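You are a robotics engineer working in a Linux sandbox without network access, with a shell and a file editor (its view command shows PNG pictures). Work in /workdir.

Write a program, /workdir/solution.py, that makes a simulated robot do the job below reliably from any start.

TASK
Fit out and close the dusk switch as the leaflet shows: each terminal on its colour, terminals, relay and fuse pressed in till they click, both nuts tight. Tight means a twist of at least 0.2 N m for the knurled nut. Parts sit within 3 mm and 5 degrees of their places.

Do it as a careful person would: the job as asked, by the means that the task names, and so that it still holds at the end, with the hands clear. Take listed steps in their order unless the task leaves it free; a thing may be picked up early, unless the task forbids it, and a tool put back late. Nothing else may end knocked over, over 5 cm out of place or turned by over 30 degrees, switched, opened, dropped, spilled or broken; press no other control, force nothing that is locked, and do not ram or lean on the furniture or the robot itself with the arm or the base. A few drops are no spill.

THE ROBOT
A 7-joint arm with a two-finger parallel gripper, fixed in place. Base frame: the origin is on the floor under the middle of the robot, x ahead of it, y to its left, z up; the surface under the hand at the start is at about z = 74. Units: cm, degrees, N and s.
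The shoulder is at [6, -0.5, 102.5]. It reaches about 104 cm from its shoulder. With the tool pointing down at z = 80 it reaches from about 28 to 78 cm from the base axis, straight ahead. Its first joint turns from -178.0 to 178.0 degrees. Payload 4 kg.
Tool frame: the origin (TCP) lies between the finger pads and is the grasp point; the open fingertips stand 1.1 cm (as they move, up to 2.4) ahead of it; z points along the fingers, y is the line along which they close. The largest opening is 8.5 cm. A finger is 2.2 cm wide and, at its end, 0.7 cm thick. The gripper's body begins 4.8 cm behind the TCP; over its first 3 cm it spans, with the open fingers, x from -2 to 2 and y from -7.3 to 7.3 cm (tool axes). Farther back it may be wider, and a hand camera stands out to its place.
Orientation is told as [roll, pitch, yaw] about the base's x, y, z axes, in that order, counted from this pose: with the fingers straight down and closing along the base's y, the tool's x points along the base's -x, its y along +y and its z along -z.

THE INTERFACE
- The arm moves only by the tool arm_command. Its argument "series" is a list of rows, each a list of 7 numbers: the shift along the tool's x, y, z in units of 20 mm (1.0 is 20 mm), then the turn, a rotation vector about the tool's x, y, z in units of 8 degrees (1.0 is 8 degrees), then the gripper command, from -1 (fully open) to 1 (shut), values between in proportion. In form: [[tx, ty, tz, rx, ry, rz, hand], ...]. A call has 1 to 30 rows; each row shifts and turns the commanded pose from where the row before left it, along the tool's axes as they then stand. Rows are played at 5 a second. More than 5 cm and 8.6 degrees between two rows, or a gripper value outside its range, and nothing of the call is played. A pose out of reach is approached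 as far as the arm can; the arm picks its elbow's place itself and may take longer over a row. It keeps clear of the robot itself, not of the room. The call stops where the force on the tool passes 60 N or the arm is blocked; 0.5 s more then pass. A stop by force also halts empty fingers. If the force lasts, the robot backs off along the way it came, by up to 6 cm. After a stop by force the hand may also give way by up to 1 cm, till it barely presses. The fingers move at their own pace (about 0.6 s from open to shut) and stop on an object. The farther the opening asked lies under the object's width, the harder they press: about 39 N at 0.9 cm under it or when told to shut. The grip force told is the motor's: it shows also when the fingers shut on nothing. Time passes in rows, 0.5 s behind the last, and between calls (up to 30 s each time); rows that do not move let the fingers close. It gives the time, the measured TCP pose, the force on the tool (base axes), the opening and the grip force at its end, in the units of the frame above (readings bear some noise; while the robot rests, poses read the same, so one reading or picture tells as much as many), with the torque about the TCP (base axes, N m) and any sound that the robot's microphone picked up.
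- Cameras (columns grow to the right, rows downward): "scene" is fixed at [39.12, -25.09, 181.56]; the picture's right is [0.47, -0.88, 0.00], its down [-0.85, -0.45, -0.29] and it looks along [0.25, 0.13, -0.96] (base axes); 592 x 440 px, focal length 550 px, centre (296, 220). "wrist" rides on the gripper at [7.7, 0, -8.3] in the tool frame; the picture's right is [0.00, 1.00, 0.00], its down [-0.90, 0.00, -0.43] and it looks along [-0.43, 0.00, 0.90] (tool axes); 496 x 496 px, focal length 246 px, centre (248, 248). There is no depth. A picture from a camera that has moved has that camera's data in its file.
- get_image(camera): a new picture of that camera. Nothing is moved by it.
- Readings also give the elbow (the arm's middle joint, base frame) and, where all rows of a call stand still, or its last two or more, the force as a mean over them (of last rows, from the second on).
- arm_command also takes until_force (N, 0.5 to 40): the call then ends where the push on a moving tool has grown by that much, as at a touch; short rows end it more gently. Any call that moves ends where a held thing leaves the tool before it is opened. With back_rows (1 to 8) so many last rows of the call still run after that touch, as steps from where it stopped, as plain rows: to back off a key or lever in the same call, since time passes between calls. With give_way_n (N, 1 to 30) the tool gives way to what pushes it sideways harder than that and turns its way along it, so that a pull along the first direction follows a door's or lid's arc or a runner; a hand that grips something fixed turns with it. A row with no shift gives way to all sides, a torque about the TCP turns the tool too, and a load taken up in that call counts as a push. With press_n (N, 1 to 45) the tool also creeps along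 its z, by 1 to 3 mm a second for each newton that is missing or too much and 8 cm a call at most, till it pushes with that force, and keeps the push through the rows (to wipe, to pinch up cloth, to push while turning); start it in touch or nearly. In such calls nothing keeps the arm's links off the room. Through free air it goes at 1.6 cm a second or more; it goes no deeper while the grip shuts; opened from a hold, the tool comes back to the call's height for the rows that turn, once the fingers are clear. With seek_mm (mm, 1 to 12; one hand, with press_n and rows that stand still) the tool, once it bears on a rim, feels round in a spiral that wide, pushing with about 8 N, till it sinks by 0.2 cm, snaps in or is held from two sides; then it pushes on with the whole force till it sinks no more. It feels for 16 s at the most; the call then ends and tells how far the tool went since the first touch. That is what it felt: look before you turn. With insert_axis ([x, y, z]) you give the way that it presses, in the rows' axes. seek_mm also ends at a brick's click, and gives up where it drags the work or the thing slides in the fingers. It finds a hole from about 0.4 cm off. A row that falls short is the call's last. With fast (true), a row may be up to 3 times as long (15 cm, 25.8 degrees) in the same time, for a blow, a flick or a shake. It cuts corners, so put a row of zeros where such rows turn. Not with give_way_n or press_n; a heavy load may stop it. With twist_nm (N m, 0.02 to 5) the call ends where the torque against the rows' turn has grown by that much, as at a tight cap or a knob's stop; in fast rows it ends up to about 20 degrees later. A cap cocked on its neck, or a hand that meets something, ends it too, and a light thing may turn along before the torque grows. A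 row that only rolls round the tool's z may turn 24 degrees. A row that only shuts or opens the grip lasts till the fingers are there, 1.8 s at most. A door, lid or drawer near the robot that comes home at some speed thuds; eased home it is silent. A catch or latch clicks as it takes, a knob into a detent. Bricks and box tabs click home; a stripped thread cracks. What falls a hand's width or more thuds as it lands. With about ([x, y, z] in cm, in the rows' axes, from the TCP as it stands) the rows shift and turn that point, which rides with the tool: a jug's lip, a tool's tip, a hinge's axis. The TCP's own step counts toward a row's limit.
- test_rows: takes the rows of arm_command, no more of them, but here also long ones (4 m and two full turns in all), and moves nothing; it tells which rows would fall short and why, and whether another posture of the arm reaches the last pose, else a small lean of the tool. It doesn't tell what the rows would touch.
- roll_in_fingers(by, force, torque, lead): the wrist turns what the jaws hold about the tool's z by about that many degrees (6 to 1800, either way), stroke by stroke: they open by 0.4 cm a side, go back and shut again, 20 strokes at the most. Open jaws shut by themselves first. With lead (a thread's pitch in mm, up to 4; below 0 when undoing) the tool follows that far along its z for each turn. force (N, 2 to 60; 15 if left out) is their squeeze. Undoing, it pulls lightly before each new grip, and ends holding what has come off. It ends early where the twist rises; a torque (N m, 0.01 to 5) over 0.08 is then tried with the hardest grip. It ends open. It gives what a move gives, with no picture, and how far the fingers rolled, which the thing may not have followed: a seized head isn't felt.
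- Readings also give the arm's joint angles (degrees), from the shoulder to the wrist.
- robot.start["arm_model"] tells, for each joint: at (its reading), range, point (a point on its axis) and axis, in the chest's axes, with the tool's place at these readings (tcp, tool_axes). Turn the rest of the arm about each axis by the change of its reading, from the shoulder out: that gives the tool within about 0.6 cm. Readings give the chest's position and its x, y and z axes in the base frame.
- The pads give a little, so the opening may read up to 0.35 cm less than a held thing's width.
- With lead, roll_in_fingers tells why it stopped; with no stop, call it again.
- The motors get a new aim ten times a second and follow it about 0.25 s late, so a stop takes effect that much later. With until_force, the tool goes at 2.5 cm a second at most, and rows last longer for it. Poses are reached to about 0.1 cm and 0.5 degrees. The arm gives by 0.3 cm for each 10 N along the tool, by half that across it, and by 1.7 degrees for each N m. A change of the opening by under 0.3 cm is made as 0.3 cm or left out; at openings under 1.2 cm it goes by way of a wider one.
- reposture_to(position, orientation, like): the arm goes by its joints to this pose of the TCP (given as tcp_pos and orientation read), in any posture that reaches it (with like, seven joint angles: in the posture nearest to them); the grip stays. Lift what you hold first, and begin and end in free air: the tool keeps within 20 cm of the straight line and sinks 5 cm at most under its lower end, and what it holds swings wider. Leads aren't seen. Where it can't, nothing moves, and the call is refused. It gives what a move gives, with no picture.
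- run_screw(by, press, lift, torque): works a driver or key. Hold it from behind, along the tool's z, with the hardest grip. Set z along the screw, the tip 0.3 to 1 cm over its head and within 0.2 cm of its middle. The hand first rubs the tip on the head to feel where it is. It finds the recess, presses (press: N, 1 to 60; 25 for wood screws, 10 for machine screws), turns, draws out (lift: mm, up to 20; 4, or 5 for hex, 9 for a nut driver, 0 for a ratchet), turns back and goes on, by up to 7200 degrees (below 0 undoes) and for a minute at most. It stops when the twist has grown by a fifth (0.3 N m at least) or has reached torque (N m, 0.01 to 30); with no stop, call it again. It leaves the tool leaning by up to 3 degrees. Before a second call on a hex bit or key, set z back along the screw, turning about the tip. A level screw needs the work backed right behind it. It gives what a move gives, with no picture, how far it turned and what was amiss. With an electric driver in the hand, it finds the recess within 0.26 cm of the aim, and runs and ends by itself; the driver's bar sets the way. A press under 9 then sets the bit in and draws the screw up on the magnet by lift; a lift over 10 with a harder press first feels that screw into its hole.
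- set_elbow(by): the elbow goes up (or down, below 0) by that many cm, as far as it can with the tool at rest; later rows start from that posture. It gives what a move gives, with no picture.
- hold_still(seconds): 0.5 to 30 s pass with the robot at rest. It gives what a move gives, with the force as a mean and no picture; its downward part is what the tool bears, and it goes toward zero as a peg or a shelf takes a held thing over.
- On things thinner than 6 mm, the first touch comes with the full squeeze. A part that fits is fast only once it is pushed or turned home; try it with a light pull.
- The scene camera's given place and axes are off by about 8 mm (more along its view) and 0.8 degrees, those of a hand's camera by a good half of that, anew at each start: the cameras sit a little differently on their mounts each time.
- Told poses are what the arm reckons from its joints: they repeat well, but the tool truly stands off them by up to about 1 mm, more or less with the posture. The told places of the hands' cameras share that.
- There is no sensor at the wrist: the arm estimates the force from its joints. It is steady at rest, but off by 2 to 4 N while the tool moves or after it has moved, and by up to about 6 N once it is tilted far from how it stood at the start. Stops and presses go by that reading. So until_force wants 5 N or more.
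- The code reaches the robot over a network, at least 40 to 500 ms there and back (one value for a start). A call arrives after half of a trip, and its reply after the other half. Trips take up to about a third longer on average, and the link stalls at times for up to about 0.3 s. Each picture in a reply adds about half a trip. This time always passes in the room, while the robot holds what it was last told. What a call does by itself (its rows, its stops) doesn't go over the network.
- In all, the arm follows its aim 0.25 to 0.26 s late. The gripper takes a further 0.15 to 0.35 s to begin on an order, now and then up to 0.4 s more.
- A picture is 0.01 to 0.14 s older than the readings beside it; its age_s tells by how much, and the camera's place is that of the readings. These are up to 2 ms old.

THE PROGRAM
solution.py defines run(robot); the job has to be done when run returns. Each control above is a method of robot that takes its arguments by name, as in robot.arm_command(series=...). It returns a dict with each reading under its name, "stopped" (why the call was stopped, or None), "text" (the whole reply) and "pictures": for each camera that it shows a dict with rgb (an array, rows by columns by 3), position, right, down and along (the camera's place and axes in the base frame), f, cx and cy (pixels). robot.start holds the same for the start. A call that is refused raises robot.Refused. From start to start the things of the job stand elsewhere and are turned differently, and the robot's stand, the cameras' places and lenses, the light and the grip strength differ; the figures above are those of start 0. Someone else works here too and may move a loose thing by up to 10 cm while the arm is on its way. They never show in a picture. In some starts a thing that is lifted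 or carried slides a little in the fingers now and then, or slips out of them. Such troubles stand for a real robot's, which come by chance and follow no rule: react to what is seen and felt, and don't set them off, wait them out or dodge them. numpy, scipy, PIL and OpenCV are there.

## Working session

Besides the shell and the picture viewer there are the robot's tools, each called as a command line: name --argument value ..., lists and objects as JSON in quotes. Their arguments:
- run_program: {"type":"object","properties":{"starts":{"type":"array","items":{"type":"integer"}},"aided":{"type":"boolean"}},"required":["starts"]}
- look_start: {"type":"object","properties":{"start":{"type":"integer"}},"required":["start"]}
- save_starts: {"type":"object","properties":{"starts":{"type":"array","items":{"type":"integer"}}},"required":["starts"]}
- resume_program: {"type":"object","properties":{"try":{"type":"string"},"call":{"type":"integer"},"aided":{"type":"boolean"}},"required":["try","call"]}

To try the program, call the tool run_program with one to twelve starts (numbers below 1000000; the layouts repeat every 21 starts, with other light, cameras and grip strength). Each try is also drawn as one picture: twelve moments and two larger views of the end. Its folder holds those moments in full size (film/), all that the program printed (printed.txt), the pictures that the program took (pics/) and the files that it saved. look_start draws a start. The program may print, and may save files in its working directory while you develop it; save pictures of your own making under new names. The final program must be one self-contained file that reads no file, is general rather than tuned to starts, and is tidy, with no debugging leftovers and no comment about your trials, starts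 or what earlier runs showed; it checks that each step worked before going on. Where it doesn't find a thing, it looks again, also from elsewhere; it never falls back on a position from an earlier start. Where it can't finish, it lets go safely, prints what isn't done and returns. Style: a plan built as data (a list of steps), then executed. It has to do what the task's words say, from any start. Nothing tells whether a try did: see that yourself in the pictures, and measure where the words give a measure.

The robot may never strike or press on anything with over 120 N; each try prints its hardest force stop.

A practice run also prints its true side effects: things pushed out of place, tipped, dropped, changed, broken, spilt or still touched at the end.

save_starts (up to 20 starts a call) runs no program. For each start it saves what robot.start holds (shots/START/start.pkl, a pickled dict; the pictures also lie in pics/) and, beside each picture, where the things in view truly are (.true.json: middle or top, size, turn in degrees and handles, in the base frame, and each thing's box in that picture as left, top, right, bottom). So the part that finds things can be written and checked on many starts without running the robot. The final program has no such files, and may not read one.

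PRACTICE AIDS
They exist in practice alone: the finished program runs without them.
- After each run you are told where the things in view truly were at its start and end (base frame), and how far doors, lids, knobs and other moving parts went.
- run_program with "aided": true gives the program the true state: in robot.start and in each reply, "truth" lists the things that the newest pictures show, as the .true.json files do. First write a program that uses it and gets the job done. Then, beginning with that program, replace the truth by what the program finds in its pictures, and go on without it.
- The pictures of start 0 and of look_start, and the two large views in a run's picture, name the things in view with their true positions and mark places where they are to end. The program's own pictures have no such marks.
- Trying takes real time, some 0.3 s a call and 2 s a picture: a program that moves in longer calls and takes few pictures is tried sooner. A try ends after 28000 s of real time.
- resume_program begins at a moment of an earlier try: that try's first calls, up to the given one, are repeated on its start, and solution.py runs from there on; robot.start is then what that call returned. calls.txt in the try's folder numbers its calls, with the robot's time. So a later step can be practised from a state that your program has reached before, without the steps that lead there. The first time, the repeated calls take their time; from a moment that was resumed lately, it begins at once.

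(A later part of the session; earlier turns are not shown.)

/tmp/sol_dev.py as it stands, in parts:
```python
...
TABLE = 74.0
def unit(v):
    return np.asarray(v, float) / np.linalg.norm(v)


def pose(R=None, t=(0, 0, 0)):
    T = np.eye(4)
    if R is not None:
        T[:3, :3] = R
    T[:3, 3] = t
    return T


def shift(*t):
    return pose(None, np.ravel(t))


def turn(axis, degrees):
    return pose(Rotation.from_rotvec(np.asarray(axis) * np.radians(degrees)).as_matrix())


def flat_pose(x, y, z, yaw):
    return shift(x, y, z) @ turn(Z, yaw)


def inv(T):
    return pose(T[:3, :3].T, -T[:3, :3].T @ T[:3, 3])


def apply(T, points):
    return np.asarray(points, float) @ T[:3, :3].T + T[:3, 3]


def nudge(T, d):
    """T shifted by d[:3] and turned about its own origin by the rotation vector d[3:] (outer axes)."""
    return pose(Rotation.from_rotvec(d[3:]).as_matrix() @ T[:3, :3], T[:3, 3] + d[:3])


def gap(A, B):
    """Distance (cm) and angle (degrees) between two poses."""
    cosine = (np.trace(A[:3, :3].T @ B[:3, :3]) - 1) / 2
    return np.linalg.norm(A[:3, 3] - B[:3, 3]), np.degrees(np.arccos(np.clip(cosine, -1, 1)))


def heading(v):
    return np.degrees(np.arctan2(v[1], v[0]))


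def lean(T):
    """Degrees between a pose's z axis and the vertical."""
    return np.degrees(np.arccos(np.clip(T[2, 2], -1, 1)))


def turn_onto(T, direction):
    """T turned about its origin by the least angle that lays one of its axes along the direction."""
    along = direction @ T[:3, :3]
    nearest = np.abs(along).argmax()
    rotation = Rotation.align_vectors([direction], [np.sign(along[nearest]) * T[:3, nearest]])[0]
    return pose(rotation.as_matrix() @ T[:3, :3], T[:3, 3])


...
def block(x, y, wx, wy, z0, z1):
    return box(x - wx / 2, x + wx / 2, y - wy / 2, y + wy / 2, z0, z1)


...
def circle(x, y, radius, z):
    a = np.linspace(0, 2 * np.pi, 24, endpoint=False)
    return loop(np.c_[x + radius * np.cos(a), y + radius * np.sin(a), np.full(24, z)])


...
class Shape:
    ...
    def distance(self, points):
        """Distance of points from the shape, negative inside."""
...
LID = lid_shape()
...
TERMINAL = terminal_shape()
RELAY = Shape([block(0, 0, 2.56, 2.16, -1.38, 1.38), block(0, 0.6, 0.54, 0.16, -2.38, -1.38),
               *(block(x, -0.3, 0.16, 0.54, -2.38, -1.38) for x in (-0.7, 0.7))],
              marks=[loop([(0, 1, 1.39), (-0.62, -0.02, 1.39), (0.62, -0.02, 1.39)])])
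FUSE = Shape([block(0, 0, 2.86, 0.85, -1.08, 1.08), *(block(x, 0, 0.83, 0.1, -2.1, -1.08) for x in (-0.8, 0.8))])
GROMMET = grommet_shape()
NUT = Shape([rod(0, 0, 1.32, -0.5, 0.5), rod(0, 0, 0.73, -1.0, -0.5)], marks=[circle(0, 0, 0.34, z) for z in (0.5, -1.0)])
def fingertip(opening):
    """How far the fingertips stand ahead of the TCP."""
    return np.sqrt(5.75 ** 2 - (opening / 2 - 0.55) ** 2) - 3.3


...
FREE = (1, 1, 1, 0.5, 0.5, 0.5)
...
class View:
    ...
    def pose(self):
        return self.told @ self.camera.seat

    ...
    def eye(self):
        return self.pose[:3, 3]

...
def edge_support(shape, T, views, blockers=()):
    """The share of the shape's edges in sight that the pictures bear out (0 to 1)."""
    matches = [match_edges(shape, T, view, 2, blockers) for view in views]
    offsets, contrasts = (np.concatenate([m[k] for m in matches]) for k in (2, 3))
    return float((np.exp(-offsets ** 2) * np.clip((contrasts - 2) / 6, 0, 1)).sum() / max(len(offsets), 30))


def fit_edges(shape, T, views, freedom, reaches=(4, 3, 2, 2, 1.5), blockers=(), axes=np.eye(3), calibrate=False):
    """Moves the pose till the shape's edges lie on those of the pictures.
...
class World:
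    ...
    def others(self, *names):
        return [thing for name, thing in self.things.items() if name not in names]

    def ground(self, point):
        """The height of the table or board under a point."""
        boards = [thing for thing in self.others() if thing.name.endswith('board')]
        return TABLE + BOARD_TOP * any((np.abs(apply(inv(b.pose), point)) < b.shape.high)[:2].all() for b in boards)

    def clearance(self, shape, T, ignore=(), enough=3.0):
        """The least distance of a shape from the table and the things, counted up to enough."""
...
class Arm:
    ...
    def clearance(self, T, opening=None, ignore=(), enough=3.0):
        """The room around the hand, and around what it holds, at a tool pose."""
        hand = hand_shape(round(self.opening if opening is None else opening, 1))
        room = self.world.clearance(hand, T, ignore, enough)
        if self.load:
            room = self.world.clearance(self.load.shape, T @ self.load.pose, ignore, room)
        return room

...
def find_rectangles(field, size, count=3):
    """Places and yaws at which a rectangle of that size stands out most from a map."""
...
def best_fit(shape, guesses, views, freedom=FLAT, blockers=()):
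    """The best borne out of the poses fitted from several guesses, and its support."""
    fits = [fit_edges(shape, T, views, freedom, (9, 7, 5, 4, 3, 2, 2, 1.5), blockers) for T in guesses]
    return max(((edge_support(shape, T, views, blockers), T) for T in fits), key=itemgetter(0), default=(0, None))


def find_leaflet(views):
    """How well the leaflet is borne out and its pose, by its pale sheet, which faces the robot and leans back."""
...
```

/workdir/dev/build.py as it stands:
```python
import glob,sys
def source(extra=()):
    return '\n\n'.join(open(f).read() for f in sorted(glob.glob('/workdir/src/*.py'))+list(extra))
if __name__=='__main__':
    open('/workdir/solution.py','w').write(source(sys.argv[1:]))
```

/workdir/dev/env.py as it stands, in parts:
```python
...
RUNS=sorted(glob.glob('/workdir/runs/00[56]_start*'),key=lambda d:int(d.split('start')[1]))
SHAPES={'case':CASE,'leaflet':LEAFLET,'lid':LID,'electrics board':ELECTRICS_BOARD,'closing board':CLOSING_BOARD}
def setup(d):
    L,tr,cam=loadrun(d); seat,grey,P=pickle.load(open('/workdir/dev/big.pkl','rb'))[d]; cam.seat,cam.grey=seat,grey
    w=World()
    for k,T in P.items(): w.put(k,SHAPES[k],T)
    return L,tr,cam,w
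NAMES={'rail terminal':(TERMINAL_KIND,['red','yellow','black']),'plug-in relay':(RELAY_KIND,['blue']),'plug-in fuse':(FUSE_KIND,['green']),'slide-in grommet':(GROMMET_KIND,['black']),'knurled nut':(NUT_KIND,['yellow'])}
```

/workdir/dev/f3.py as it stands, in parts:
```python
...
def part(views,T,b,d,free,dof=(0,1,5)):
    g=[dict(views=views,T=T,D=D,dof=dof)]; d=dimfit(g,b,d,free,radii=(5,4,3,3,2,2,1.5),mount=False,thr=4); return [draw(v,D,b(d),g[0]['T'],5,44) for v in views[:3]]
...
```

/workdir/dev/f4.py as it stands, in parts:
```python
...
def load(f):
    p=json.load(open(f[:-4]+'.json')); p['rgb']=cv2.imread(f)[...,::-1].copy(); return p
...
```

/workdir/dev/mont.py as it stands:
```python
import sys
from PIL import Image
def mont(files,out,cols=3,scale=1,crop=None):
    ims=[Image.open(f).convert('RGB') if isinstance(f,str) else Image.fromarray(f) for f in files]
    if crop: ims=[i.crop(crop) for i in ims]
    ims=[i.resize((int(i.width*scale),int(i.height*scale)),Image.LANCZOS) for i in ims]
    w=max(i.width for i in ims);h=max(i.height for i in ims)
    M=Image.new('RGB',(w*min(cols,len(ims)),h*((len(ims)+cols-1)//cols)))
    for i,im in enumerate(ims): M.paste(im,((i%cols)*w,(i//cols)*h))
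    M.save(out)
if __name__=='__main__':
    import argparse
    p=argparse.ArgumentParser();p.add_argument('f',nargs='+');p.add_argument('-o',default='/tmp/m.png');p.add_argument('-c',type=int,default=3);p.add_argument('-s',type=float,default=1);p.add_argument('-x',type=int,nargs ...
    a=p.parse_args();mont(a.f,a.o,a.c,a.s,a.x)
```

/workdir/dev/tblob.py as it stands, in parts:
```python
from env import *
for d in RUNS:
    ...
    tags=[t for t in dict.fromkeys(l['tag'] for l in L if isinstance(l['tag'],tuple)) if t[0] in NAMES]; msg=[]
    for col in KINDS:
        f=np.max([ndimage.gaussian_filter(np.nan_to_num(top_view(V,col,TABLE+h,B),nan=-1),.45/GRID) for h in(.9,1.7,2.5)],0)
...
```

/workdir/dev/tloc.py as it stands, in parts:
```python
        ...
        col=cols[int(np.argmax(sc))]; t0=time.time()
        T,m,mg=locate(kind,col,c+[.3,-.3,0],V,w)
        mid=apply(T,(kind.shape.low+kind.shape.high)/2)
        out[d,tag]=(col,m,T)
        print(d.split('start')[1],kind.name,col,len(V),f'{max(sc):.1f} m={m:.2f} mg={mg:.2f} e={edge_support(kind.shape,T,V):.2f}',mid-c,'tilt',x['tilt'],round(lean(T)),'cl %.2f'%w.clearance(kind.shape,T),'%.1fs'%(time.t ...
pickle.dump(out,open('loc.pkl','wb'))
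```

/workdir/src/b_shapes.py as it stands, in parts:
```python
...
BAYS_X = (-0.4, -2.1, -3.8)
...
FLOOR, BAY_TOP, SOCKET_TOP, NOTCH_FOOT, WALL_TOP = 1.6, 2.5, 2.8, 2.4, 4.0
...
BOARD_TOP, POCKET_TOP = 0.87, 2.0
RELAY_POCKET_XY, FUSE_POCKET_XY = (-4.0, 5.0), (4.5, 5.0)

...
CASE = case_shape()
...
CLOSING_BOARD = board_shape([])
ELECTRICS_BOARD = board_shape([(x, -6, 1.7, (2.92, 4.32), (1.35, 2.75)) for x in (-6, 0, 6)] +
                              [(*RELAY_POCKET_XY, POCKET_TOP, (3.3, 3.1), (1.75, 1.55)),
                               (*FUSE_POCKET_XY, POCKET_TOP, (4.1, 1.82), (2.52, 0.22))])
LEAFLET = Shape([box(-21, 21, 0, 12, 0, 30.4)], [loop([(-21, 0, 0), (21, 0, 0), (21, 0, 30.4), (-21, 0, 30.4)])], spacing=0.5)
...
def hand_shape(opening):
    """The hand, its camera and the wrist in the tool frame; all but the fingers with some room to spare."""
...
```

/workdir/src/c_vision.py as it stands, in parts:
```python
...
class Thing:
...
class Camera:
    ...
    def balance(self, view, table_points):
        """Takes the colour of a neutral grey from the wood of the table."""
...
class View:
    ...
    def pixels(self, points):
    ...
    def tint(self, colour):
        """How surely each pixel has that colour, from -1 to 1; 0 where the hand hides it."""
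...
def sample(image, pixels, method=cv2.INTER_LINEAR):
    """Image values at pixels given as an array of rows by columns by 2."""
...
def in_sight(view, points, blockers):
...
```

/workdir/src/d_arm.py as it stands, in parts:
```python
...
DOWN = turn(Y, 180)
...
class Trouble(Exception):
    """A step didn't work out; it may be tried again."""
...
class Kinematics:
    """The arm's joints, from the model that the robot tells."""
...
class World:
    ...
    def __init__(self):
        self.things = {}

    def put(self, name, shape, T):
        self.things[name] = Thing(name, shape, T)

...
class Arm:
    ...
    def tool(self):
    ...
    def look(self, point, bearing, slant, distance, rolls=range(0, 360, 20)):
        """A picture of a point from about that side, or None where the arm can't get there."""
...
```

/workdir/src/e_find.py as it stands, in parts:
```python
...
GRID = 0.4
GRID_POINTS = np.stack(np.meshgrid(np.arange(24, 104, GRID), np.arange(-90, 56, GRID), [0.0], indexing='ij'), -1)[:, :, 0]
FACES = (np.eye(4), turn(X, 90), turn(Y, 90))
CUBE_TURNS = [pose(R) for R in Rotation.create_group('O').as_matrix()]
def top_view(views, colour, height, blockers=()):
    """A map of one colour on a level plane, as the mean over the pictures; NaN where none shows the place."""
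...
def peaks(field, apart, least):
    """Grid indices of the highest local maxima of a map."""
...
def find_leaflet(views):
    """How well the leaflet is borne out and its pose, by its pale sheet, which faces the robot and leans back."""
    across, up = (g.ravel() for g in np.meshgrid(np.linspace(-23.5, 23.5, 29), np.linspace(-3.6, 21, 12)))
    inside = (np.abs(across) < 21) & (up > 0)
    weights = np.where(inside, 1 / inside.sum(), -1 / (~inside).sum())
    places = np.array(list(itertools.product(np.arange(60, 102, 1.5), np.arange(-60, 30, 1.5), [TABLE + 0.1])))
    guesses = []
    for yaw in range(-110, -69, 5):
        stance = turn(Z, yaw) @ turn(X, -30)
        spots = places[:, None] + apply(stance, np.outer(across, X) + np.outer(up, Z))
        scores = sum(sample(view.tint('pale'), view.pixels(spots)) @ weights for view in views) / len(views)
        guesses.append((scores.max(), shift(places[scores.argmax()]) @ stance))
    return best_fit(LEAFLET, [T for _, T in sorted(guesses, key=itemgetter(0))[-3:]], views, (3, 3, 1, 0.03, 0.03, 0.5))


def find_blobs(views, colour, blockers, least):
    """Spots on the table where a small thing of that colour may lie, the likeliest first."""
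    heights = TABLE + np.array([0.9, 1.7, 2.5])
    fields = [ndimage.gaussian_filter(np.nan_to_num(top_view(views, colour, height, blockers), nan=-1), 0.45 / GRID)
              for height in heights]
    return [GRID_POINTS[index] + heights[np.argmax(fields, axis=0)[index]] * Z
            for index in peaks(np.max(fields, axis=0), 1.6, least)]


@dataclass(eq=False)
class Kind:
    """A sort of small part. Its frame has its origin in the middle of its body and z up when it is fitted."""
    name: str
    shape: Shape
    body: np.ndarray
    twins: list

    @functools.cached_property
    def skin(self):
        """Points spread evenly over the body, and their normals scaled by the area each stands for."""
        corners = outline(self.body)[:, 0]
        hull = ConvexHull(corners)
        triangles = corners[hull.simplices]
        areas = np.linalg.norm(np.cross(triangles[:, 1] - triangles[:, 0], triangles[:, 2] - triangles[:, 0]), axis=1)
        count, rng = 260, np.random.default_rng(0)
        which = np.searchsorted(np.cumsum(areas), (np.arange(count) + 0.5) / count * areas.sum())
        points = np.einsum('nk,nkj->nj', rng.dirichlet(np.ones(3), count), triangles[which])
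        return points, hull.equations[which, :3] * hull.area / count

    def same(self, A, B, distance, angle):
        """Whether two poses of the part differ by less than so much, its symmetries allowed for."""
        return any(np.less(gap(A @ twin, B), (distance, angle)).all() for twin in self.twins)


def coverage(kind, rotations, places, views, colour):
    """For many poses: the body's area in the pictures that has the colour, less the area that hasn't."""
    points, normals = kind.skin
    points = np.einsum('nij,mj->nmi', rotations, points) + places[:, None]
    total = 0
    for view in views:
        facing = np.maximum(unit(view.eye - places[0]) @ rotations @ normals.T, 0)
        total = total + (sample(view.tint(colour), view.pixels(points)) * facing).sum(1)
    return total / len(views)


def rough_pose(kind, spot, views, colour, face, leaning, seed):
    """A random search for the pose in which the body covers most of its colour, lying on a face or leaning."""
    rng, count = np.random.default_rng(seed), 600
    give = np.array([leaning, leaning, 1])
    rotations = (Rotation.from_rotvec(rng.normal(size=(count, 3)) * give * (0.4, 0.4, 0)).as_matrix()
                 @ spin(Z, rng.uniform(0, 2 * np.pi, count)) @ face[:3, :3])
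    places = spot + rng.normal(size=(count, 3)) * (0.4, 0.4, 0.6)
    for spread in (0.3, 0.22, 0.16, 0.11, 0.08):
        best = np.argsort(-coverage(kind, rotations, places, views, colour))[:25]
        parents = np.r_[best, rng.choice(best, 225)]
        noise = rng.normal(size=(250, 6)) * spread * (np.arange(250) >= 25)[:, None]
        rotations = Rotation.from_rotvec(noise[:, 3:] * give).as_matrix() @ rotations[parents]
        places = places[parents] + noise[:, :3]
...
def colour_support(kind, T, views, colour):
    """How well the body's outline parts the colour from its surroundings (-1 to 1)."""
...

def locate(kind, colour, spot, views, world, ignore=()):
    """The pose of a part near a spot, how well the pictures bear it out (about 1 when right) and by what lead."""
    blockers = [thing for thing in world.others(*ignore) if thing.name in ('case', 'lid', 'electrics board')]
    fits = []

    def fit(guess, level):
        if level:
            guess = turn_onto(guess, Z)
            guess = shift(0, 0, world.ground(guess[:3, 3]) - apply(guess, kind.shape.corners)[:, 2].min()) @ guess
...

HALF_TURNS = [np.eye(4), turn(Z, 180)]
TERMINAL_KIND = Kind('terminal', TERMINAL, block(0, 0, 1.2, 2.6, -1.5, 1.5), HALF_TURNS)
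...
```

View /tmp/m.png

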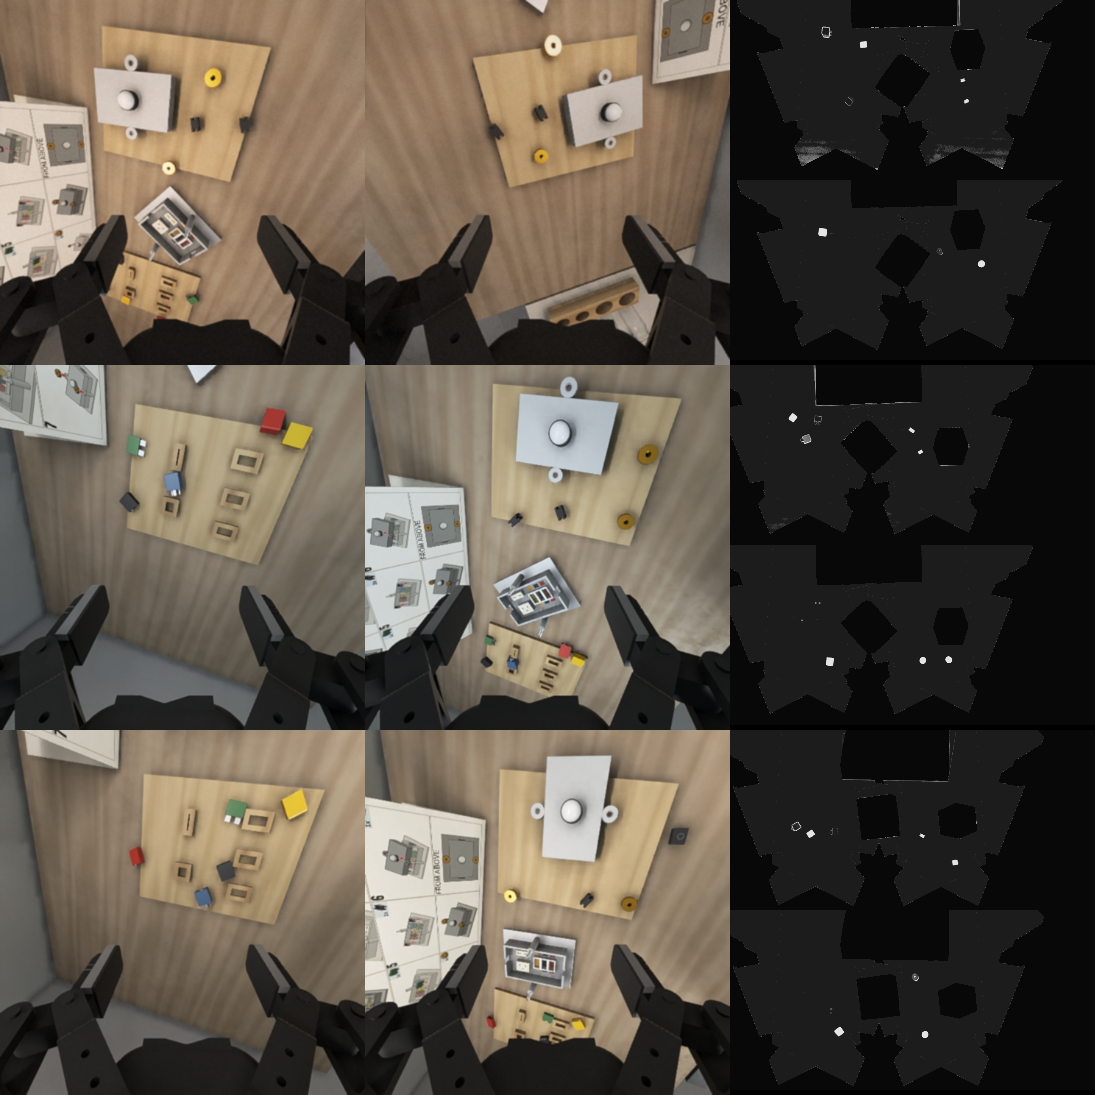

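```bash
cd /workdir && python3 - <<'E'
s=open('src/e_find.py').read()
a=s.index('def find_blobs'); b=s.index('@dataclass(eq=False)\nclass Kind')
s=s[:a]+'''def find_blobs(views, colour, blockers, least):
    """Spots on the table where a small thing of that colour may lie, the likeliest first."""
    heights, fields = TABLE + np.array([0.9, 1.7, 2.5]), []
    for height in heights:
        seen = top_view(views, colour, height, blockers)
        here = ndimage.gaussian_filter(np.nan_to_num(seen, nan=-1), 0.45 / GRID)
        around = ndimage.gaussian_filter(np.nan_to_num(seen, nan=0), 3 / GRID)
        fields.append((here - 2 * np.maximum(around + 0.6, 0)) - 9 * (np.linalg.norm(GRID_POINTS, axis=2) > 98))
    return [GRID_POINTS[index] + heights[np.argmax(fields, axis=0)[index]] * Z
            for index in peaks(np.max(fields, axis=0), 1.6, least)]


'''+s[b:]
a=s.index('@dataclass(eq=False)\nclass Kind'); b=s.index('def coverage')
kind=s[a:b]; s=s[:a]+s[b:]
a=s.index('HALF_TURNS ='); s=s[:a].rstrip()+'\n'
a=s.index('def locate')
s=s[:a]+'''def refit(kind, colour, guess, views, world, ignore=()):
    """How well the pictures bear out a part near a guessed pose (about 1 when right), and its fitted pose."""
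    blockers = [thing for thing in world.others(*ignore) if thing.name in ('case', 'lid', 'electrics board')]
    T = fit_edges(kind.shape, guess, views, FREE, (5, 4, 3, 2, 1.5), blockers)
    floating = abs(world.clearance(kind.shape, T, ignore))
    return (0.8 * edge_support(kind.shape, T, views, blockers) + 0.6 * colour_support(kind, T, views, colour)
            - 0.3 * np.clip(floating - 0.2, 0, 1)), T


def locate(kind, colour, spot, views, world, ignore=()):
    """Like refit for a part in any pose near a spot; also tells the lead over the best other way round."""
    fits, rng = [], np.random.default_rng(0)

    def fit(guess, level):
        if level:
            guess = turn_onto(guess, Z)
            guess = shift(0, 0, world.ground(guess[:3, 3]) - apply(guess, kind.shape.corners)[:, 2].min()) @ guess
        fits.append(refit(kind, colour, guess, views, world, ignore))
        return fits[-1]

    for seed, level in enumerate((True, False) * 2):
        merit, rough = max((fit(rough_pose(kind, spot, views, colour, face, not level, seed), level) for face in FACES),
                           key=itemgetter(0))
        guesses = []
        for T in (rough @ cube for cube in CUBE_TURNS):
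            if not any(kind.same(T, other, 1, 20) for other in guesses):
                guesses.append(T)
        cover = coverage(kind, np.array(guesses)[:, :3, :3], np.array(guesses)[:, :3, 3], views, colour)
        for T in itertools.compress(guesses, cover >= cover.max() - 0.5 * abs(cover.max())):
            fit(T, level)
        for _ in range(8):
            merit, T = max(fits, key=itemgetter(0))
            if 0.45 < merit < 0.9:
                fit(nudge(T, rng.normal(size=6) * (0.25, 0.25, 0.15, 0.1, 0.1, 0.2)), level)
        merit, T = max(fits, key=itemgetter(0))
        if merit > (0.95 if seed else 1.05) or merit < 0.25:
            break
    return merit, T, merit - max([m for m, other in fits if not kind.same(T, other, 1, 30)], default=0)
'''
s=s.replace("        merit, rough = max((fit(","        _, rough = max((fit(").replace("                           key=itemgetter(0))\n        guesses","                       key=itemgetter(0))\n        guesses")
open('src/e_find.py','w').write(s)

skin=kind[kind.index('    @functools.cached_property'):].rstrip()
open('src/b_zkinds.py','w').write('''# ----------------------------------------------------------------------------- the loose parts and how to hold them
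@dataclass
class Grasps:
    """Ways to hold a part: tool poses in its frame, the widths held, and how firm each hold is (0 to 1)."""
    tools: np.ndarray
    widths: np.ndarray
    firmness: np.ndarray


@dataclass(eq=False)
class Kind:
    """A sort of loose part. Its z points up when it is fitted.

    body is its main solid, twins are the turns that leave it the same, and handles are pairs of opposite faces,
    each as a frame whose y is the line to close along and the half sizes of the block between them. sides are the
    axes that can point up while it lies on the table, and entry is how deep it goes into its seat.
    """
    shape: Shape
    body: np.ndarray
    twins: list
    handles: list
    sides: list
    entry: float

'''+skin+'''

    @functools.cached_property
    def grasps(self):
        found = []
        for frame, half in self.handles:
            narrow = half[0] < 0.2
            face = np.array(list(itertools.product(np.linspace(-0.9, 0.9, 10), [0], np.linspace(-0.9, 0.9, 10)))) * half
            full = min(1, 2.2 * 1.9 / (4 * half[0] * half[2]))
            for flip, angle in itertools.product((0, 180), range(0, 360, 15 if narrow else 5)):
                aim = turn(Z, flip) @ turn(Y, angle)
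                across, _, along = (face @ aim[:3, :3]).T
                for side, depth in itertools.product((0,) if narrow else (0, -0.3, 0.3, -0.6, 0.6),
                                                     along.min() + np.arange(0.6, 2.7, 0.15)):
                    covered = (np.abs(across - side) < 1.1) & (along < depth)
                    if covered.mean() > 0.25 * full and depth < along.max() + 0.4:
                        askew = np.linalg.norm(face[covered].mean(0))
                        found.append((frame @ aim @ shift(side, 0, depth - fingertip(2 * half[1])), 2 * half[1],
                                      min(1, covered.mean() / full) - 0.1 * askew - 0.1 * abs(side)))
        return Grasps(*map(np.array, zip(*found)))


def flat_handles(body, *axes):
    frames = {'x': turn(Z, 90), 'y': np.eye(4), 'z': turn(X, 90)}
    return [(frames[axis], np.abs(body[3:6] @ frames[axis][:3, :3])) for axis in axes]


def round_handles(solid):
    return [(shift(solid[:3]) @ turn(Z, angle), np.array([0.15, solid[3], solid[5]])) for angle in range(0, 180, 15)]


def block_kind(shape, body, twins, axes, sides, entry):
    return Kind(shape, body, twins, flat_handles(body, *axes), sides, entry)


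HALF_TURNS = [np.eye(4), turn(Z, 180)]
TERMINAL_KIND = block_kind(TERMINAL, block(0, 0, 1.2, 2.6, -1.5, 1.5), HALF_TURNS, 'xyz', [X, -X, Y, -Y], 0.9)
RELAY_KIND = block_kind(RELAY, RELAY.solids[0], [np.eye(4)], 'xy', [X, -X, Y, -Y], 1.0)
FUSE_KIND = block_kind(FUSE, FUSE.solids[0], HALF_TURNS, 'xy', [Y, -Y], 1.02)
GROMMET_KIND = block_kind(GROMMET, block(0, 0, 1.3, 2.4, -0.98, 0.98), HALF_TURNS, 'xyz', [X, -X, Y, -Y], 2.03)
NUT_KIND = Kind(NUT, NUT.solids[0], [turn(Z, angle) for angle in range(0, 360, 15)], round_handles(NUT.solids[0]), [], 1.35)
LID_KIND = Kind(LID, LID.solids[0], HALF_TURNS, round_handles(LID.solids[1]), [], 2.15)


@dataclass(eq=False)
class Part:
    name: str
    kind: Kind
    colour: str


PARTS = {part.name: part for part in [
    *(Part(f'{colour} terminal', TERMINAL_KIND, colour) for colour in ('yellow', 'black', 'red')),
    Part('relay', RELAY_KIND, 'blue'), Part('fuse', FUSE_KIND, 'green'), Part('lid', LID_KIND, 'pale'),
    *(Part(f'{which} grommet', GROMMET_KIND, 'black') for which in ('first', 'second')),
    *(Part(f'{which} nut', NUT_KIND, 'yellow') for which in ('first', 'second'))]}
''')
s=open('dev/tloc.py').read()
s=s.replace("T,m,mg=locate","m,T,mg=locate").replace("kind.name","tag[0].split()[-1]")
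open('dev/tloc.py','w').write(s)
E
cd dev; sed -i "s/for col in KINDS:/for col in 'red','yellow','black','blue','green':/; s/B,-.3)/B,-.7)/" tblob.py; python3 tblob.py;  python3 tloc.py grom,relay 0,3,12; python3 -c "
from env import *
for p in PARTS.values():
    t=time.time(); print(p.name,len(p.kind.grasps.widths),round(time.time()-t,1))"
```

```text
0 | red: 1.0 | yel: 1.0 1.0 0.1 | bla: 1.0 0.8 0.7 -0.0! -0.6! -0.7! -0.7! | blu: 1.0 | gre: 0.7
1 | red: 1.0 | yel: 1.0 1.0 0.9 | bla: 0.9 0.7 0.5 0.1! -0.4! -0.4! -0.6! | blu: 1.0 | gre: 1.0
3 | red: 1.0 | yel: 1.0 0.9 0.9 | bla: 1.0 0.7 0.5 0.4! -0.3! -0.5! -0.6! | blu: 1.0 | gre: 1.0 -0.4! -0.4! -0.4! -0.4! -0.4! -0.4!
4 | red: 1.0 | yel: 0.9 0.9 0.5 -0.5! | bla: 1.0 0.5 0.5 -0.0! -0.1! -0.3! -0.4! | blu: 1.0 | gre: 1.0
5 | red: 1.0 | yel: 1.0 1.0 0.9 -0.6! | bla: 1.0 0.8 0.6 0.1! -0.5! -0.5! 0.1! | blu: 1.0~ | gre: 0.4
6 | red: 1.0 | yel: 1.0 1.0 -0.0 | bla: 1.0 0.9 0.5 -0.3! -0.4! 0.9! -0.7! | blu: 1.0 | gre: 1.0 -0.6! -0.6!
8 | red: 1.0 | yel: 1.0 1.0 0.9 -0.5! | bla: 1.0 0.8 0.7 -0.0! -0.1! -0.5! -0.5! | blu: 1.0 | gre: 1.0
9 | red: 1.0 | yel: 1.0 1.0 -0.6 | bla: 1.0 0.7 0.5 -0.0! -0.3! -0.4! -0.5! | blu: 1.0 | gre: 1.0 -0.6!
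12 | red: 1.0 | yel: 1.0 1.0 1.0 -0.7! | bla: 0.9 0.6 0.5 -0.1! -0.7! | blu: 1.0 | gre: 0.9
13 | red: 1.0 | yel: 1.0 1.0 1.0 -0.6! | bla: 1.0 0.7 0.6 0.1! -0.5! -0.3! -0.5! | blu: 1.0 | gre: 1.0
16 | red: 1.0 | yel: 1.0 1.0 0.9 -0.5! -0.7! | bla: 1.0 0.9 0.6 -0.2! 0.9! -0.7! 0.9! | blu: 1.0 | gre: 1.0 -0.3! -0.4! -0.5! -0.5!
19 | red: 1.0 | yel: 1.0 1.0 1.0 -0.7! | bla: 0.9 0.7 0.6 0.1! -0.3! -0.4! -0.4! | blu: 1.0 | gre: 1.0
0 grommet black 4 1.0 m=0.94 mg=0.10 e=0.65 [0.03 0.08 0.05] tilt 90 91 cl 0.04 3.2s
0 grommet black 4 1.0 m=0.92 mg=0.16 e=0.70 [0.02 0.08 0.03] tilt 0 0 cl 0.07 3.0s
0 relay blue 4 1.0 m=0.91 mg=0.04 e=0.62 [-0.09  0.06  0.04] tilt 90 90 cl 0.09 7.9s
3 grommet black 4 1.0 m=0.89 mg=0.10 e=0.64 [ 0.07  0.12 -0.09] tilt 0 1 cl -0.06 5.5s
3 grommet black 4 1.0 m=0.96 mg=0.10 e=0.66 [-0.01  0.18 -0.06] tilt 90 90 cl -0.06 1.5s
3 relay blue 3 1.0 m=1.06 mg=0.10 e=0.76 [-0.09  0.23 -0.06] tilt 90 91 cl -0.07 1.4s
12 grommet black 4 0.9 m=0.88 mg=0.13 e=0.66 [ 0.03 -0.01 -0.02] tilt 0 0 cl 0.02 4.9s
12 grommet black 4 0.9 m=0.93 mg=0.15 e=0.71 [ 0.01 -0.02 -0.02] tilt 0 0 cl 0.02 3.3s
12 relay blue 4 1.0 m=1.09 mg=0.09 e=0.81 [ 0.    0.03 -0.  ] tilt 90 90 cl 0.04 1.7s
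yellow terminal 26718 0.6
black terminal 26718 0.0
red terminal 26718 0.0
relay 19516 0.4
fuse 17092 0.4
lid 3648 0.1
first grommet 25824 0.6
second grommet 25824 0.0
first nut 2304 0.1
second nut 2304 0.0
```

```bash
cd /workdir && python3 - <<'E'
s=open('src/b_zkinds.py').read()
s=s.replace("""        return Grasps(*map(np.array, zip(*found)))
""","""        tools, widths, firmness = map(np.array, zip(*found))
        free = np.ones(len(tools), bool)
        for x, side in itertools.product((-1.1, 1.1), (-1, 1)):
            corner = np.c_[np.full(len(tools), x), side * (widths / 2 + 0.3), fingertip(widths), np.ones(len(tools))]
            free &= self.shape.distance(np.einsum('nij,nj->ni', tools, corner)[:, :3]) > 0.15
        return Grasps(tools[free], widths[free], firmness[free])
""")
open('src/b_zkinds.py','w').write(s)
E
cat > src/f_scout.py <<'E'
# ----------------------------------------------------------------------------- looking around
LEVEL_ROLLS = (-20, 0, 20, 160, 180, 200)
CLOSE_SIDES = ((180, 30), (65, 30), (295, 30), (0, 30), (125, 45), (235, 45), (180, 5))
BOARDS = {'electrics board': ELECTRICS_BOARD, 'closing board': CLOSING_BOARD}


class Scout:
    """Finds the things of the job with the hand camera and keeps the world up to date."""

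    def __init__(self, arm):
        self.arm, self.world = arm, arm.world
        self.fitted = set()
        self.bays = {}

    def pictures(self, *looks):
        return [view for view in (self.arm.look(*look) for look in looks) if view]

    def missing(self):
        return [part for part in PARTS.values() if part.name not in self.world.things]

    def still_there(self, name, views):
        """Whether a large thing stands where it was; it is struck from the world if not."""
        thing = self.world.things.get(name)
        if thing:
            support, T = best_fit(thing.shape, [thing.pose], views, blockers=self.world.others(name))
            if support > 0.35 and np.less(gap(T, thing.pose), (0.8, 3)).all():
                return True
            del self.world.things[name]
        return False

    def find_case(self):
        """Finds the leaflet and the case from afar, then measures the case from close by."""
        for y in (-12, 10, -34):
            views = self.pictures(((66, y, TABLE), 180, 28, 46, LEVEL_ROLLS), ((78, y, TABLE), 180, 42, 46, LEVEL_ROLLS))
            if not self.bays and views:
                self.arm.camera.balance(views[0], GRID_POINTS[20:130:3, ::3].reshape(-1, 3) + TABLE * Z)
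            support, T = find_leaflet(views)
            if support > 0.4:
                self.world.put('leaflet', LEAFLET, T)
            pale = top_view(views[:1], 'pale', TABLE + 1.5, self.world.others(*PARTS, *BOARDS))
            guesses = [flat_pose(x, y, TABLE, yaw + quarter) for x, y, yaw in find_rectangles(pale, (17, 13.6))
                       for quarter in (0, 90, 180, 270)]
            support, T = best_fit(CASE, guesses, views[:1])
            if support > 0.35 and self.measure_case(T):
                return
        raise Trouble("the case wasn't found")

    def measure_case(self, T):
        """Fits the case and the camera's seat to pictures from four sides, and reads the bays' colours."""
        self.world.put('case', CASE, T)
        views = self.pictures(*((T[:3, 3] + 2 * Z, bearing, slant, 22, (roll - 20, roll, roll + 20))
                                for bearing, slant, roll in ((180, 30, 300), (90, 22, 40), (0, 10, 130), (270, 22, 220))))
        seat = self.arm.camera.seat
        T = fit_edges(CASE, T, views, (3, 3, 0.05, 0, 0, 0.5), (14, 12, 10, 8, 6, 4, 3, 2, 2, 1.5), calibrate=not self.bays)
        if len(views) < 3 or edge_support(CASE, T, views) < 0.45:
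            self.arm.camera.seat = seat
            del self.world.things['case']
            return False
        self.world.put('case', CASE, T)
        for name in self.fitted:
            self.world.put(name, PARTS[name].kind.shape, T @ self.world.seats[name])
        if not self.bays:
            self.arm.camera.balance(views[2], apply(T, np.r_[circle(0, 0, 11, 0), circle(0, 0, 12, 0)][:, 0]))
            self.bays = max((dict(zip(order, BAYS_X)) for order in itertools.permutations(('yellow', 'black', 'red'))),
                            key=lambda bays: sum(self.mark_support(colour, x, views) for colour, x in bays.items()))
        return True

    def mark_support(self, colour, x, views):
        """How much of a colour the floor shows on both sides of a bay."""
        case = self.world.things['case']
        points = apply(case.pose, [(x + dx, y, FLOOR + 0.05) for dx in (-0.3, 0, 0.3) for y in (-2.5, -2.2, 2.2, 2.5)])
        return sum(sample(view.tint(colour), view.pixels(points)[None])[0] @ in_sight(view, points, [case]) for view in views)

    def find_lid(self, views):
        pale = top_view(views, 'pale', TABLE + 3.4, self.world.others(*PARTS, *BOARDS))
        for x, y, yaw in find_rectangles(pale, (14, 9)):
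            support, T = best_fit(LID, [flat_pose(x, y, TABLE + z, yaw) for z in (0, BOARD_TOP)], views, (3, 3, 0.5, 0.02, 0.02, 0.5))
            if support > 0.4:
                self.world.put('lid', LID, T)
                if self.inspect(PARTS['lid']):
                    return

    def find_boards(self, views):
        places = find_rectangles(top_view(views, 'board', TABLE + BOARD_TOP, self.world.others(*PARTS, *BOARDS)), (22, 28), 4)
        for name, shape in BOARDS.items():
            if name not in self.world.things:
                taken = [self.world.things[other].pose[:2, 3] for other in BOARDS if other in self.world.things]
                guesses = [flat_pose(x, y, TABLE, yaw + half) for x, y, yaw in places for half in (0, 180)
                           if all(np.linalg.norm(other - (x, y)) > 20 for other in taken)]
                support, T = best_fit(shape, guesses, views, blockers=self.world.others())
                if support > 0.45:
                    self.world.put(name, shape, T)

    def close_ups(self, spot, distance=17):
        """Pictures of a spot from one side after another."""
        for bearing, slant in CLOSE_SIDES:
            view = self.arm.look(spot, heading(spot) + bearing, slant, distance)
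            if view and in_sight(view, spot[None] + 0.5 * Z, self.world.others(*PARTS.keys() - {'lid'}, 'lid'))[0]:
                yield view

    def inspect(self, part):
        """Measures a part anew from close by; it is struck from the world if it isn't near its last place."""
        guess, kind, views = self.world.things[part.name].pose, part.kind, []
        middle = apply(guess, kind.body[:3])
        for view in self.close_ups(middle, 14 + 2 * kind.body[3:6].max()):
            views.append(view)
            if len(views) >= 2:
                merit, T = refit(kind, part.colour, guess, views, self.world, [part.name])
                if merit > 0.85 and kind.same(T, guess, 1, 15):
                    self.world.put(part.name, kind.shape, T, views)
                    return True
            if len(views) >= 3:
                break
        del self.world.things[part.name]
        return part.name != 'lid' and self.identify(part.colour, middle, views) and part.name in self.world.things

    def identify(self, colour, spot, views=()):
        """Looks which missing part of that colour lies at a spot, and puts it into the world."""
        wanted = {part.kind: part for part in reversed(self.missing()) if part.colour == colour}
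        views, more = list(views), self.close_ups(spot)
        merit = 0
        while view := next(more, None):
            views.append(view)
            if len(views) >= 3:
                (merit, T, lead), kind = max(((locate(kind, colour, spot, views, self.world), kind) for kind in wanted),
                                             key=lambda found: found[0][0])
                if merit < 0.6 or (merit > 0.85 and lead > 0.06) or len(views) >= 6:
                    break
        if merit < 0.78 or any(np.linalg.norm(thing.pose[:3, 3] - T[:3, 3]) < 1 for thing in self.world.others()):
            return False
        self.world.put(wanted[kind].name, kind.shape, T, views)
        return True

    def seems_gone(self, part, views):
        """Whether the pictures that show a small part's place show nothing of its colour there."""
        points = apply(self.world.things[part.name].pose, part.kind.skin[0] * 0.7)
        shown = [sample(view.tint(part.colour), view.pixels(points)[None]).mean() for view in views
                 if in_sight(view, points[::20], self.world.others(part.name)).all()]
        return bool(shown) and max(shown) < -0.4

    def search_rounds(self):
        """Looks at the table: on both sides of the case first, then from other sides and farther off."""
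        centre = self.world.things['case'].pose[:3, 3]
        yield [(centre + (2, y, 0), bearing, 14, 36, rolls) for y in (25, -25)
               for bearing, rolls in ((200, (80, 90, 100)), (160, (260, 270, 280)))]
        yield [(centre + (x, y, 0), bearing, 25, 30) for x, y, bearing in ((2, 25, 130), (-16, 0, 90), (2, -25, 230))]
        yield [(centre + (x, y, 0), 180 + 2 * y, 20, 30) for x in (-15, 12) for y in (40, 14, -14, -40)]

    def survey(self):
        """Makes sure that the world knows where everything is."""
        if 'case' not in self.world.things:
            self.find_case()
        for looks in self.search_rounds():
            views = self.pictures(*looks)
            if 'lid' not in self.fitted and not self.still_there('lid', views):
                self.find_lid(views)
            if not all([self.still_there(name, views) for name in BOARDS]):
                self.find_boards(views)
            for part in PARTS.values():
                if part.name in self.world.things.keys() - self.fitted - {'lid'} and self.seems_gone(part, views):
                    self.inspect(part)
            for colour in dict.fromkeys(part.colour for part in self.missing() if part.name != 'lid'):
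                for spot in find_blobs(views, colour, self.world.others(*PARTS.keys() - {'lid'}, *BOARDS), -0.7)[:6]:
                    known = [apply(inv(thing.pose), spot) for thing in self.world.others() if thing.name in PARTS]
                    if any(part.colour == colour for part in self.missing()) and all(np.linalg.norm(p) > 1.6 for p in known):
                        self.identify(colour, spot)
            if not self.missing():
                return
E
cat > src/g_plan.py <<'E'
# ----------------------------------------------------------------------------- choosing grasps
MARGINS = ((0.6, 0.4), (0.45, 0.25), (0.3, 0.08))
STEEPEST = 66


@dataclass
class Move:
    """Takes a part by a grasp (the tool's pose in its frame) to a goal; play is the open fingers' gap on each side."""
    grasp: np.ndarray
    width: float
    play: float
    goal: np.ndarray
    final: bool


def way_up(tool):
    """The steepest way up that stays between the fingers."""
    return unit(Z - tool[2, 1] * tool[:3, 1])


def hover_over(tool):
    """The pose from which the hand comes to a grasp, with the part in the camera's sight."""
    return shift(3 * way_up(tool)) @ tool @ shift(0, 0, -2.5)


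class Planner:
    """Finds the next move that brings a part nearer to its seat: to it, onto its feet, or to a better place."""

    def __init__(self, arm):
        self.kinematics, self.world = arm.kinematics, arm.world

    def next_move(self, part, seats):
        T = self.world.things[part.name].pose
        stands = self.stands(part)
        for margin in MARGINS:
            def seating(start):
                return self.transfer(part, start, seats, margin, final=True)

            def standing(start):
                return self.transfer(part, start, stands, margin, seating)

            moves = itertools.chain((way(T) for way in (seating, standing)),
                                    (self.transfer(part, T, beds, margin, standing) for beds in self.beds(part, T)))
            if move := next(filter(None, moves), None):
                return move
        raise Trouble(f'there is no way to take the {part.name}')

    def spots(self, part):
        """The three freest places on the table in front of the boards."""
        def room(spot):
            clear = min(thing.shape.distance(apply(inv(thing.pose), [spot + Z]))[0] for thing in self.world.others(part.name))
            return min(clear - part.kind.shape.high[:2].max(), 9) - 0.3 * abs(np.linalg.norm(spot[:2]) - 46) - 0.02 * abs(spot[1])

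        kept = []
        for spot in sorted((np.array([x, y, TABLE]) for x in range(33, 60, 3) for y in range(-45, 36, 3)), key=room)[::-1]:
            if len(kept) < 3 and all(np.linalg.norm(spot - other) > 8 for other in kept):
                kept.append(spot)
        return kept

    def rests(self, part, stance, yaws):
        """Poses in which the part rests on free places of the table, turned by yaws from the robot's line of sight."""
        height = -apply(stance, part.kind.shape.corners)[:, 2].min()
        poses = [shift(spot + height * Z) @ turn(Z, heading(spot) + yaw) @ stance for spot in self.spots(part) for yaw in yaws]
        return [T for T in poses if self.world.clearance(part.kind.shape, shift(Z) @ T, [part.name]) > 0.9]

    def stands(self, part):
        """Poses in which the part stands upright; the fuse does so only in the board's slot."""
        if part.kind is FUSE_KIND:
            slot = self.world.things['electrics board'].pose @ FUSE_POCKET
            return [slot @ twin for twin in part.kind.twins]
        return self.rests(part, np.eye(4), range(0, 360, 30))

    def beds(self, part, T):
        """For each side that the part can lie on, its present one first: poses with its top to the left or right."""
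        for side in sorted(part.kind.sides, key=lambda side: -T[2, :3] @ side):
            yield self.rests(part, pose(np.array([Z, np.cross(side, Z), side])), (100, -100, 125, -125))

    def candidates(self, part, start, goal, final):
        """Indices of the grasps that keep the hand over the table at both poses, the most promising first."""
        grasps = part.kind.grasps
        cost = -grasps.firmness
        for T in (start, goal):
            rows = T[2] @ grasps.tools
            leans = np.degrees(np.arccos(np.clip(-rows[:, 2], -1, 1)))
            floor = max(apply(T, part.kind.shape.corners)[:, 2].min(), TABLE)
            allowed = leans < (STEEPEST if T is start or not final else 1)
            for width in np.unique(grasps.widths):
                these = allowed & (grasps.widths == width)
                allowed[these] = (rows[these, :3] @ hand_shape(round(width, 1)).corners.T).min(1) + rows[these, 3] > floor + 0.13
            cost = np.where(allowed, cost + 0.25 * (leans / 60) ** 2, np.inf)
        return np.argsort(cost)[:np.isfinite(cost).sum()]

    def hand_fits(self, part, tool, width, margin):
        """Whether the hand, shut on the part and open, has room at a pose and on its way there."""
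        play, room = margin
        raised, hover = shift(room * way_up(tool)) @ tool, hover_over(tool)
        places = [(tool, 0.1), (raised, room)] + [(shift(k * (hover - raised)[:3, 3]) @ raised, room) for k in (0.3, 0.6, 1)]
        return all(self.world.clearance(hand_shape(round(opening, 1)), T, [part.name], least) >= least
                   for T, least in places for opening in (width + 2 * play, width))

    def transfer(self, part, start, goals, margin, onward=None, final=False):
        """The best move from a pose to one of some goals that all have the same side up, or None."""
        grasps = part.kind.grasps
        efforts, prospects = {}, {}

        def effort(k, tool):
            key = (k, *np.round(tool[:3, :3], 2).ravel())
            if key not in efforts:
                efforts[key] = self.kinematics.effort(tool, hover_over(tool))
            return efforts[key]

        def has_prospects(k):
            if k not in prospects:
                prospects[k] = onward is None or onward(goals[k]) is not None
            return prospects[k]

        for index in self.candidates(part, start, goals[0], final)[:2500] if goals else ():
            grasp, width = grasps.tools[index], grasps.widths[index]
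            if effort(None, start @ grasp) > 2.5:
                continue
            ranked = sorted((effort(k, goal @ grasp) + gap(start, goal)[1] / 500 + k / 100, k) for k, goal in enumerate(goals))
            ranked = [k for cost, k in ranked if cost < 2.5 and prospects.get(k, True)]
            if ranked and self.hand_fits(part, start @ grasp, width, margin):
                for k in ranked:
                    if self.hand_fits(part, goals[k] @ grasp, width, margin) and has_prospects(k):
                        return Move(grasp, width, margin[0], goals[k], final)
        return None
E
python3 - <<'E'
s=open('/workdir/src/b_shapes.py').read()
s=s.replace("RELAY_POCKET_XY, FUSE_POCKET_XY = (-4.0, 5.0), (4.5, 5.0)","FUSE_POCKET = shift(4.5, 5, POCKET_TOP + 1.08)")
s=s.replace("(*RELAY_POCKET_XY, POCKET_TOP,","(-4, 5, POCKET_TOP,").replace("(*FUSE_POCKET_XY, POCKET_TOP,","(*FUSE_POCKET[:2, 3], POCKET_TOP,")
open('/workdir/src/b_shapes.py','w').write(s)
s=open('/workdir/src/c_vision.py').read()
s=s.replace("    shape: Shape\n    pose: np.ndarray\n","    shape: Shape\n    pose: np.ndarray\n    views: tuple = ()\n")
open('/workdir/src/c_vision.py','w').write(s)
s=open('/workdir/src/d_arm.py').read()
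s=s.replace("""    def put(self, name, shape, T):
        self.things[name] = Thing(name, shape, T)""","""    def put(self, name, shape, T, views=()):
        self.things[name] = Thing(name, shape, T, tuple(views))""").replace("        self.things = {}\n","        self.things = {}\n        self.seats = {}\n")
open('/workdir/src/d_arm.py','w').write(s)
E
cd dev; python3 tloc.py term,grom,relay,fuse,nut >/tmp/tg.txt
cat > tplan.py <<'E'
from env import *
out=pickle.load(open('loc.pkl','rb')); start=pickle.load(open('/workdir/shots/0/start.pkl','rb'))
SEATS={**{f'{c} terminal':shift(x,0,3.1) for c,x in zip(('yellow','black','red'),BAYS_X)},'relay':shift(3,1.5,4.18),'fuse':shift(3,-2.2,3.88),'first grommet':shift(6.8,0,2.95),'second grommet':shift(-6.8,0,2.95),'lid':shift(0,0,4),'first nut':shift(0,5.6,7.75),'second nut':shift(0,-5.6,7.75)}
class A: pass
for d in RUNS:
    if len(sys.argv)>1 and d.split('start')[1] not in sys.argv[1].split(','): continue
    L,tr,cam,w=setup(d); a=A(); a.world=w; a.kinematics=Kinematics(start); pl=Planner(a)
    for (r,tag),(col,m,T) in out.items():
        if r==d and m>.8:
            p=[p for p in PARTS.values() if p.kind is NAMES[tag[0]][0] and p.colour==col and p.name not in w.things][0]; w.put(p.name,p.kind.shape,T)
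    msg=[]
    for n,seat in SEATS.items():
        if n not in w.things: continue
        p=PARTS[n]; seat=w.things['case'].pose@seat; m=n.split()[-1][:4]+':'; t0=time.time()
        for i in range(4):
            T=w.things[n].pose
            try: mv=pl.next_move(p,[seat@t for t in p.kind.twins])
            except Trouble: m+='FAIL'; break
            m+='%d>%d%s'%(round(lean(T@mv.grasp@DOWN)),round(lean(mv.goal@mv.grasp@DOWN)),{.6:'',.45:'!',.3:'!!'}[mv.play])+(',' if not mv.final else ''); w.put(n,p.kind.shape,mv.goal)
            if mv.final: break
        w.put(n,p.kind.shape,seat); msg.append(m+('(%ds)'%(time.time()-t0) if time.time()-t0>4 else ''))
    print(d.split('start')[1],*msg)
E
timeout 550 python3 tplan.py
```

```text
Still running in the background as job /tmp/bash_jobs.1000/8b2e474a5854 (pid 2418).
```

```bash
cd /workdir/dev; cat /tmp/bash_jobs.1000/8b2e474a5854/std*; timeout 300 python3 -u -m cProfile -o /tmp/p.prof tplan.py 0; python3 -c "
import pstats; pstats.Stats('/tmp/p.prof').sort_stats('cumtime').print_stats(22)" | cut -c1-130 | tail -26
```

```text
Traceback (most recent call last):
  File "<string>", line 2, in <module>
    import pstats; pstats.Stats('/tmp/p.prof').sort_stats('cumtime').print_stats(22)
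                   ~~~~~~~~~~~~^^^^^^^^^^^^^^^
FileNotFoundError: [Errno 2] No such file or directory: '/tmp/p.prof'
```

```bash
cd /workdir/dev; cat > prof.py <<'E'
import cProfile,pstats,signal,sys
def h(*a): raise KeyboardInterrupt
signal.signal(signal.SIGALRM,h); signal.alarm(int(sys.argv[1])); sys.argv=sys.argv[2:]
p=cProfile.Profile()
try: p.runctx(compile(open(sys.argv[0]).read(),sys.argv[0],'exec'),g:={'__name__':'__main__'},g)
except KeyboardInterrupt: print('cut',g.get('msg'),g.get('m'))
pstats.Stats(p).strip_dirs().sort_stats('cumtime').print_stats(16)
E
python3 -u prof.py 40 tplan.py 0 | cut -c1-130
```

```text
cut ['term:1>0,25>65,0>0(6s)', 'term:26>65,0>0(7s)', 'term:28>0,25>65,0>0(7s)', 'rela:30>60,0>0(4s)', 'fuse:0>0'] grom:
         28432691 function calls (28410312 primitive calls) in 39.997 seconds

   Ordered by: cumulative time
   List reduced from 2275 to 16 due to restriction <16>

   ncalls  tottime  percall  cumtime  percall filename:lineno(function)
    416/1    0.003    0.000   39.999   39.999 {built-in method builtins.exec}
        1    0.001    0.001   39.999   39.999 tplan.py:1(<module>)
       12    0.000    0.000   39.614    3.301 sol_dev.py:1192(next_move)
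       94    0.000    0.000   38.413    0.409 {built-in method builtins.next}
    35/22    0.032    0.001   38.144    1.734 sol_dev.py:1261(transfer)
       22    0.000    0.000   37.220    1.692 sol_dev.py:1196(seating)
     7042    0.078    0.000   34.376    0.005 sol_dev.py:1253(hand_fits)
    30468    7.103    0.000   34.223    0.001 sol_dev.py:656(clearance)
     9180    0.008    0.000   34.011    0.004 {built-in method builtins.all}
    37077    0.043    0.000   34.005    0.001 sol_dev.py:1258(<genexpr>)
       31    0.000    0.000   25.724    0.830 sol_dev.py:1202(<genexpr>)
       10    0.000    0.000   22.390    2.239 sol_dev.py:1199(standing)
    24/12    0.000    0.000   21.779    1.815 sol_dev.py:1272(has_prospects)
   773796    8.492    0.000   14.970    0.000 sol_dev.py:154(distance)
        5    0.000    0.000   12.688    2.538 sol_dev.py:1203(<genexpr>)
  4206067   10.001    0.000   10.001    0.000 {method 'reduce' of 'numpy.ufunc' objects}
```

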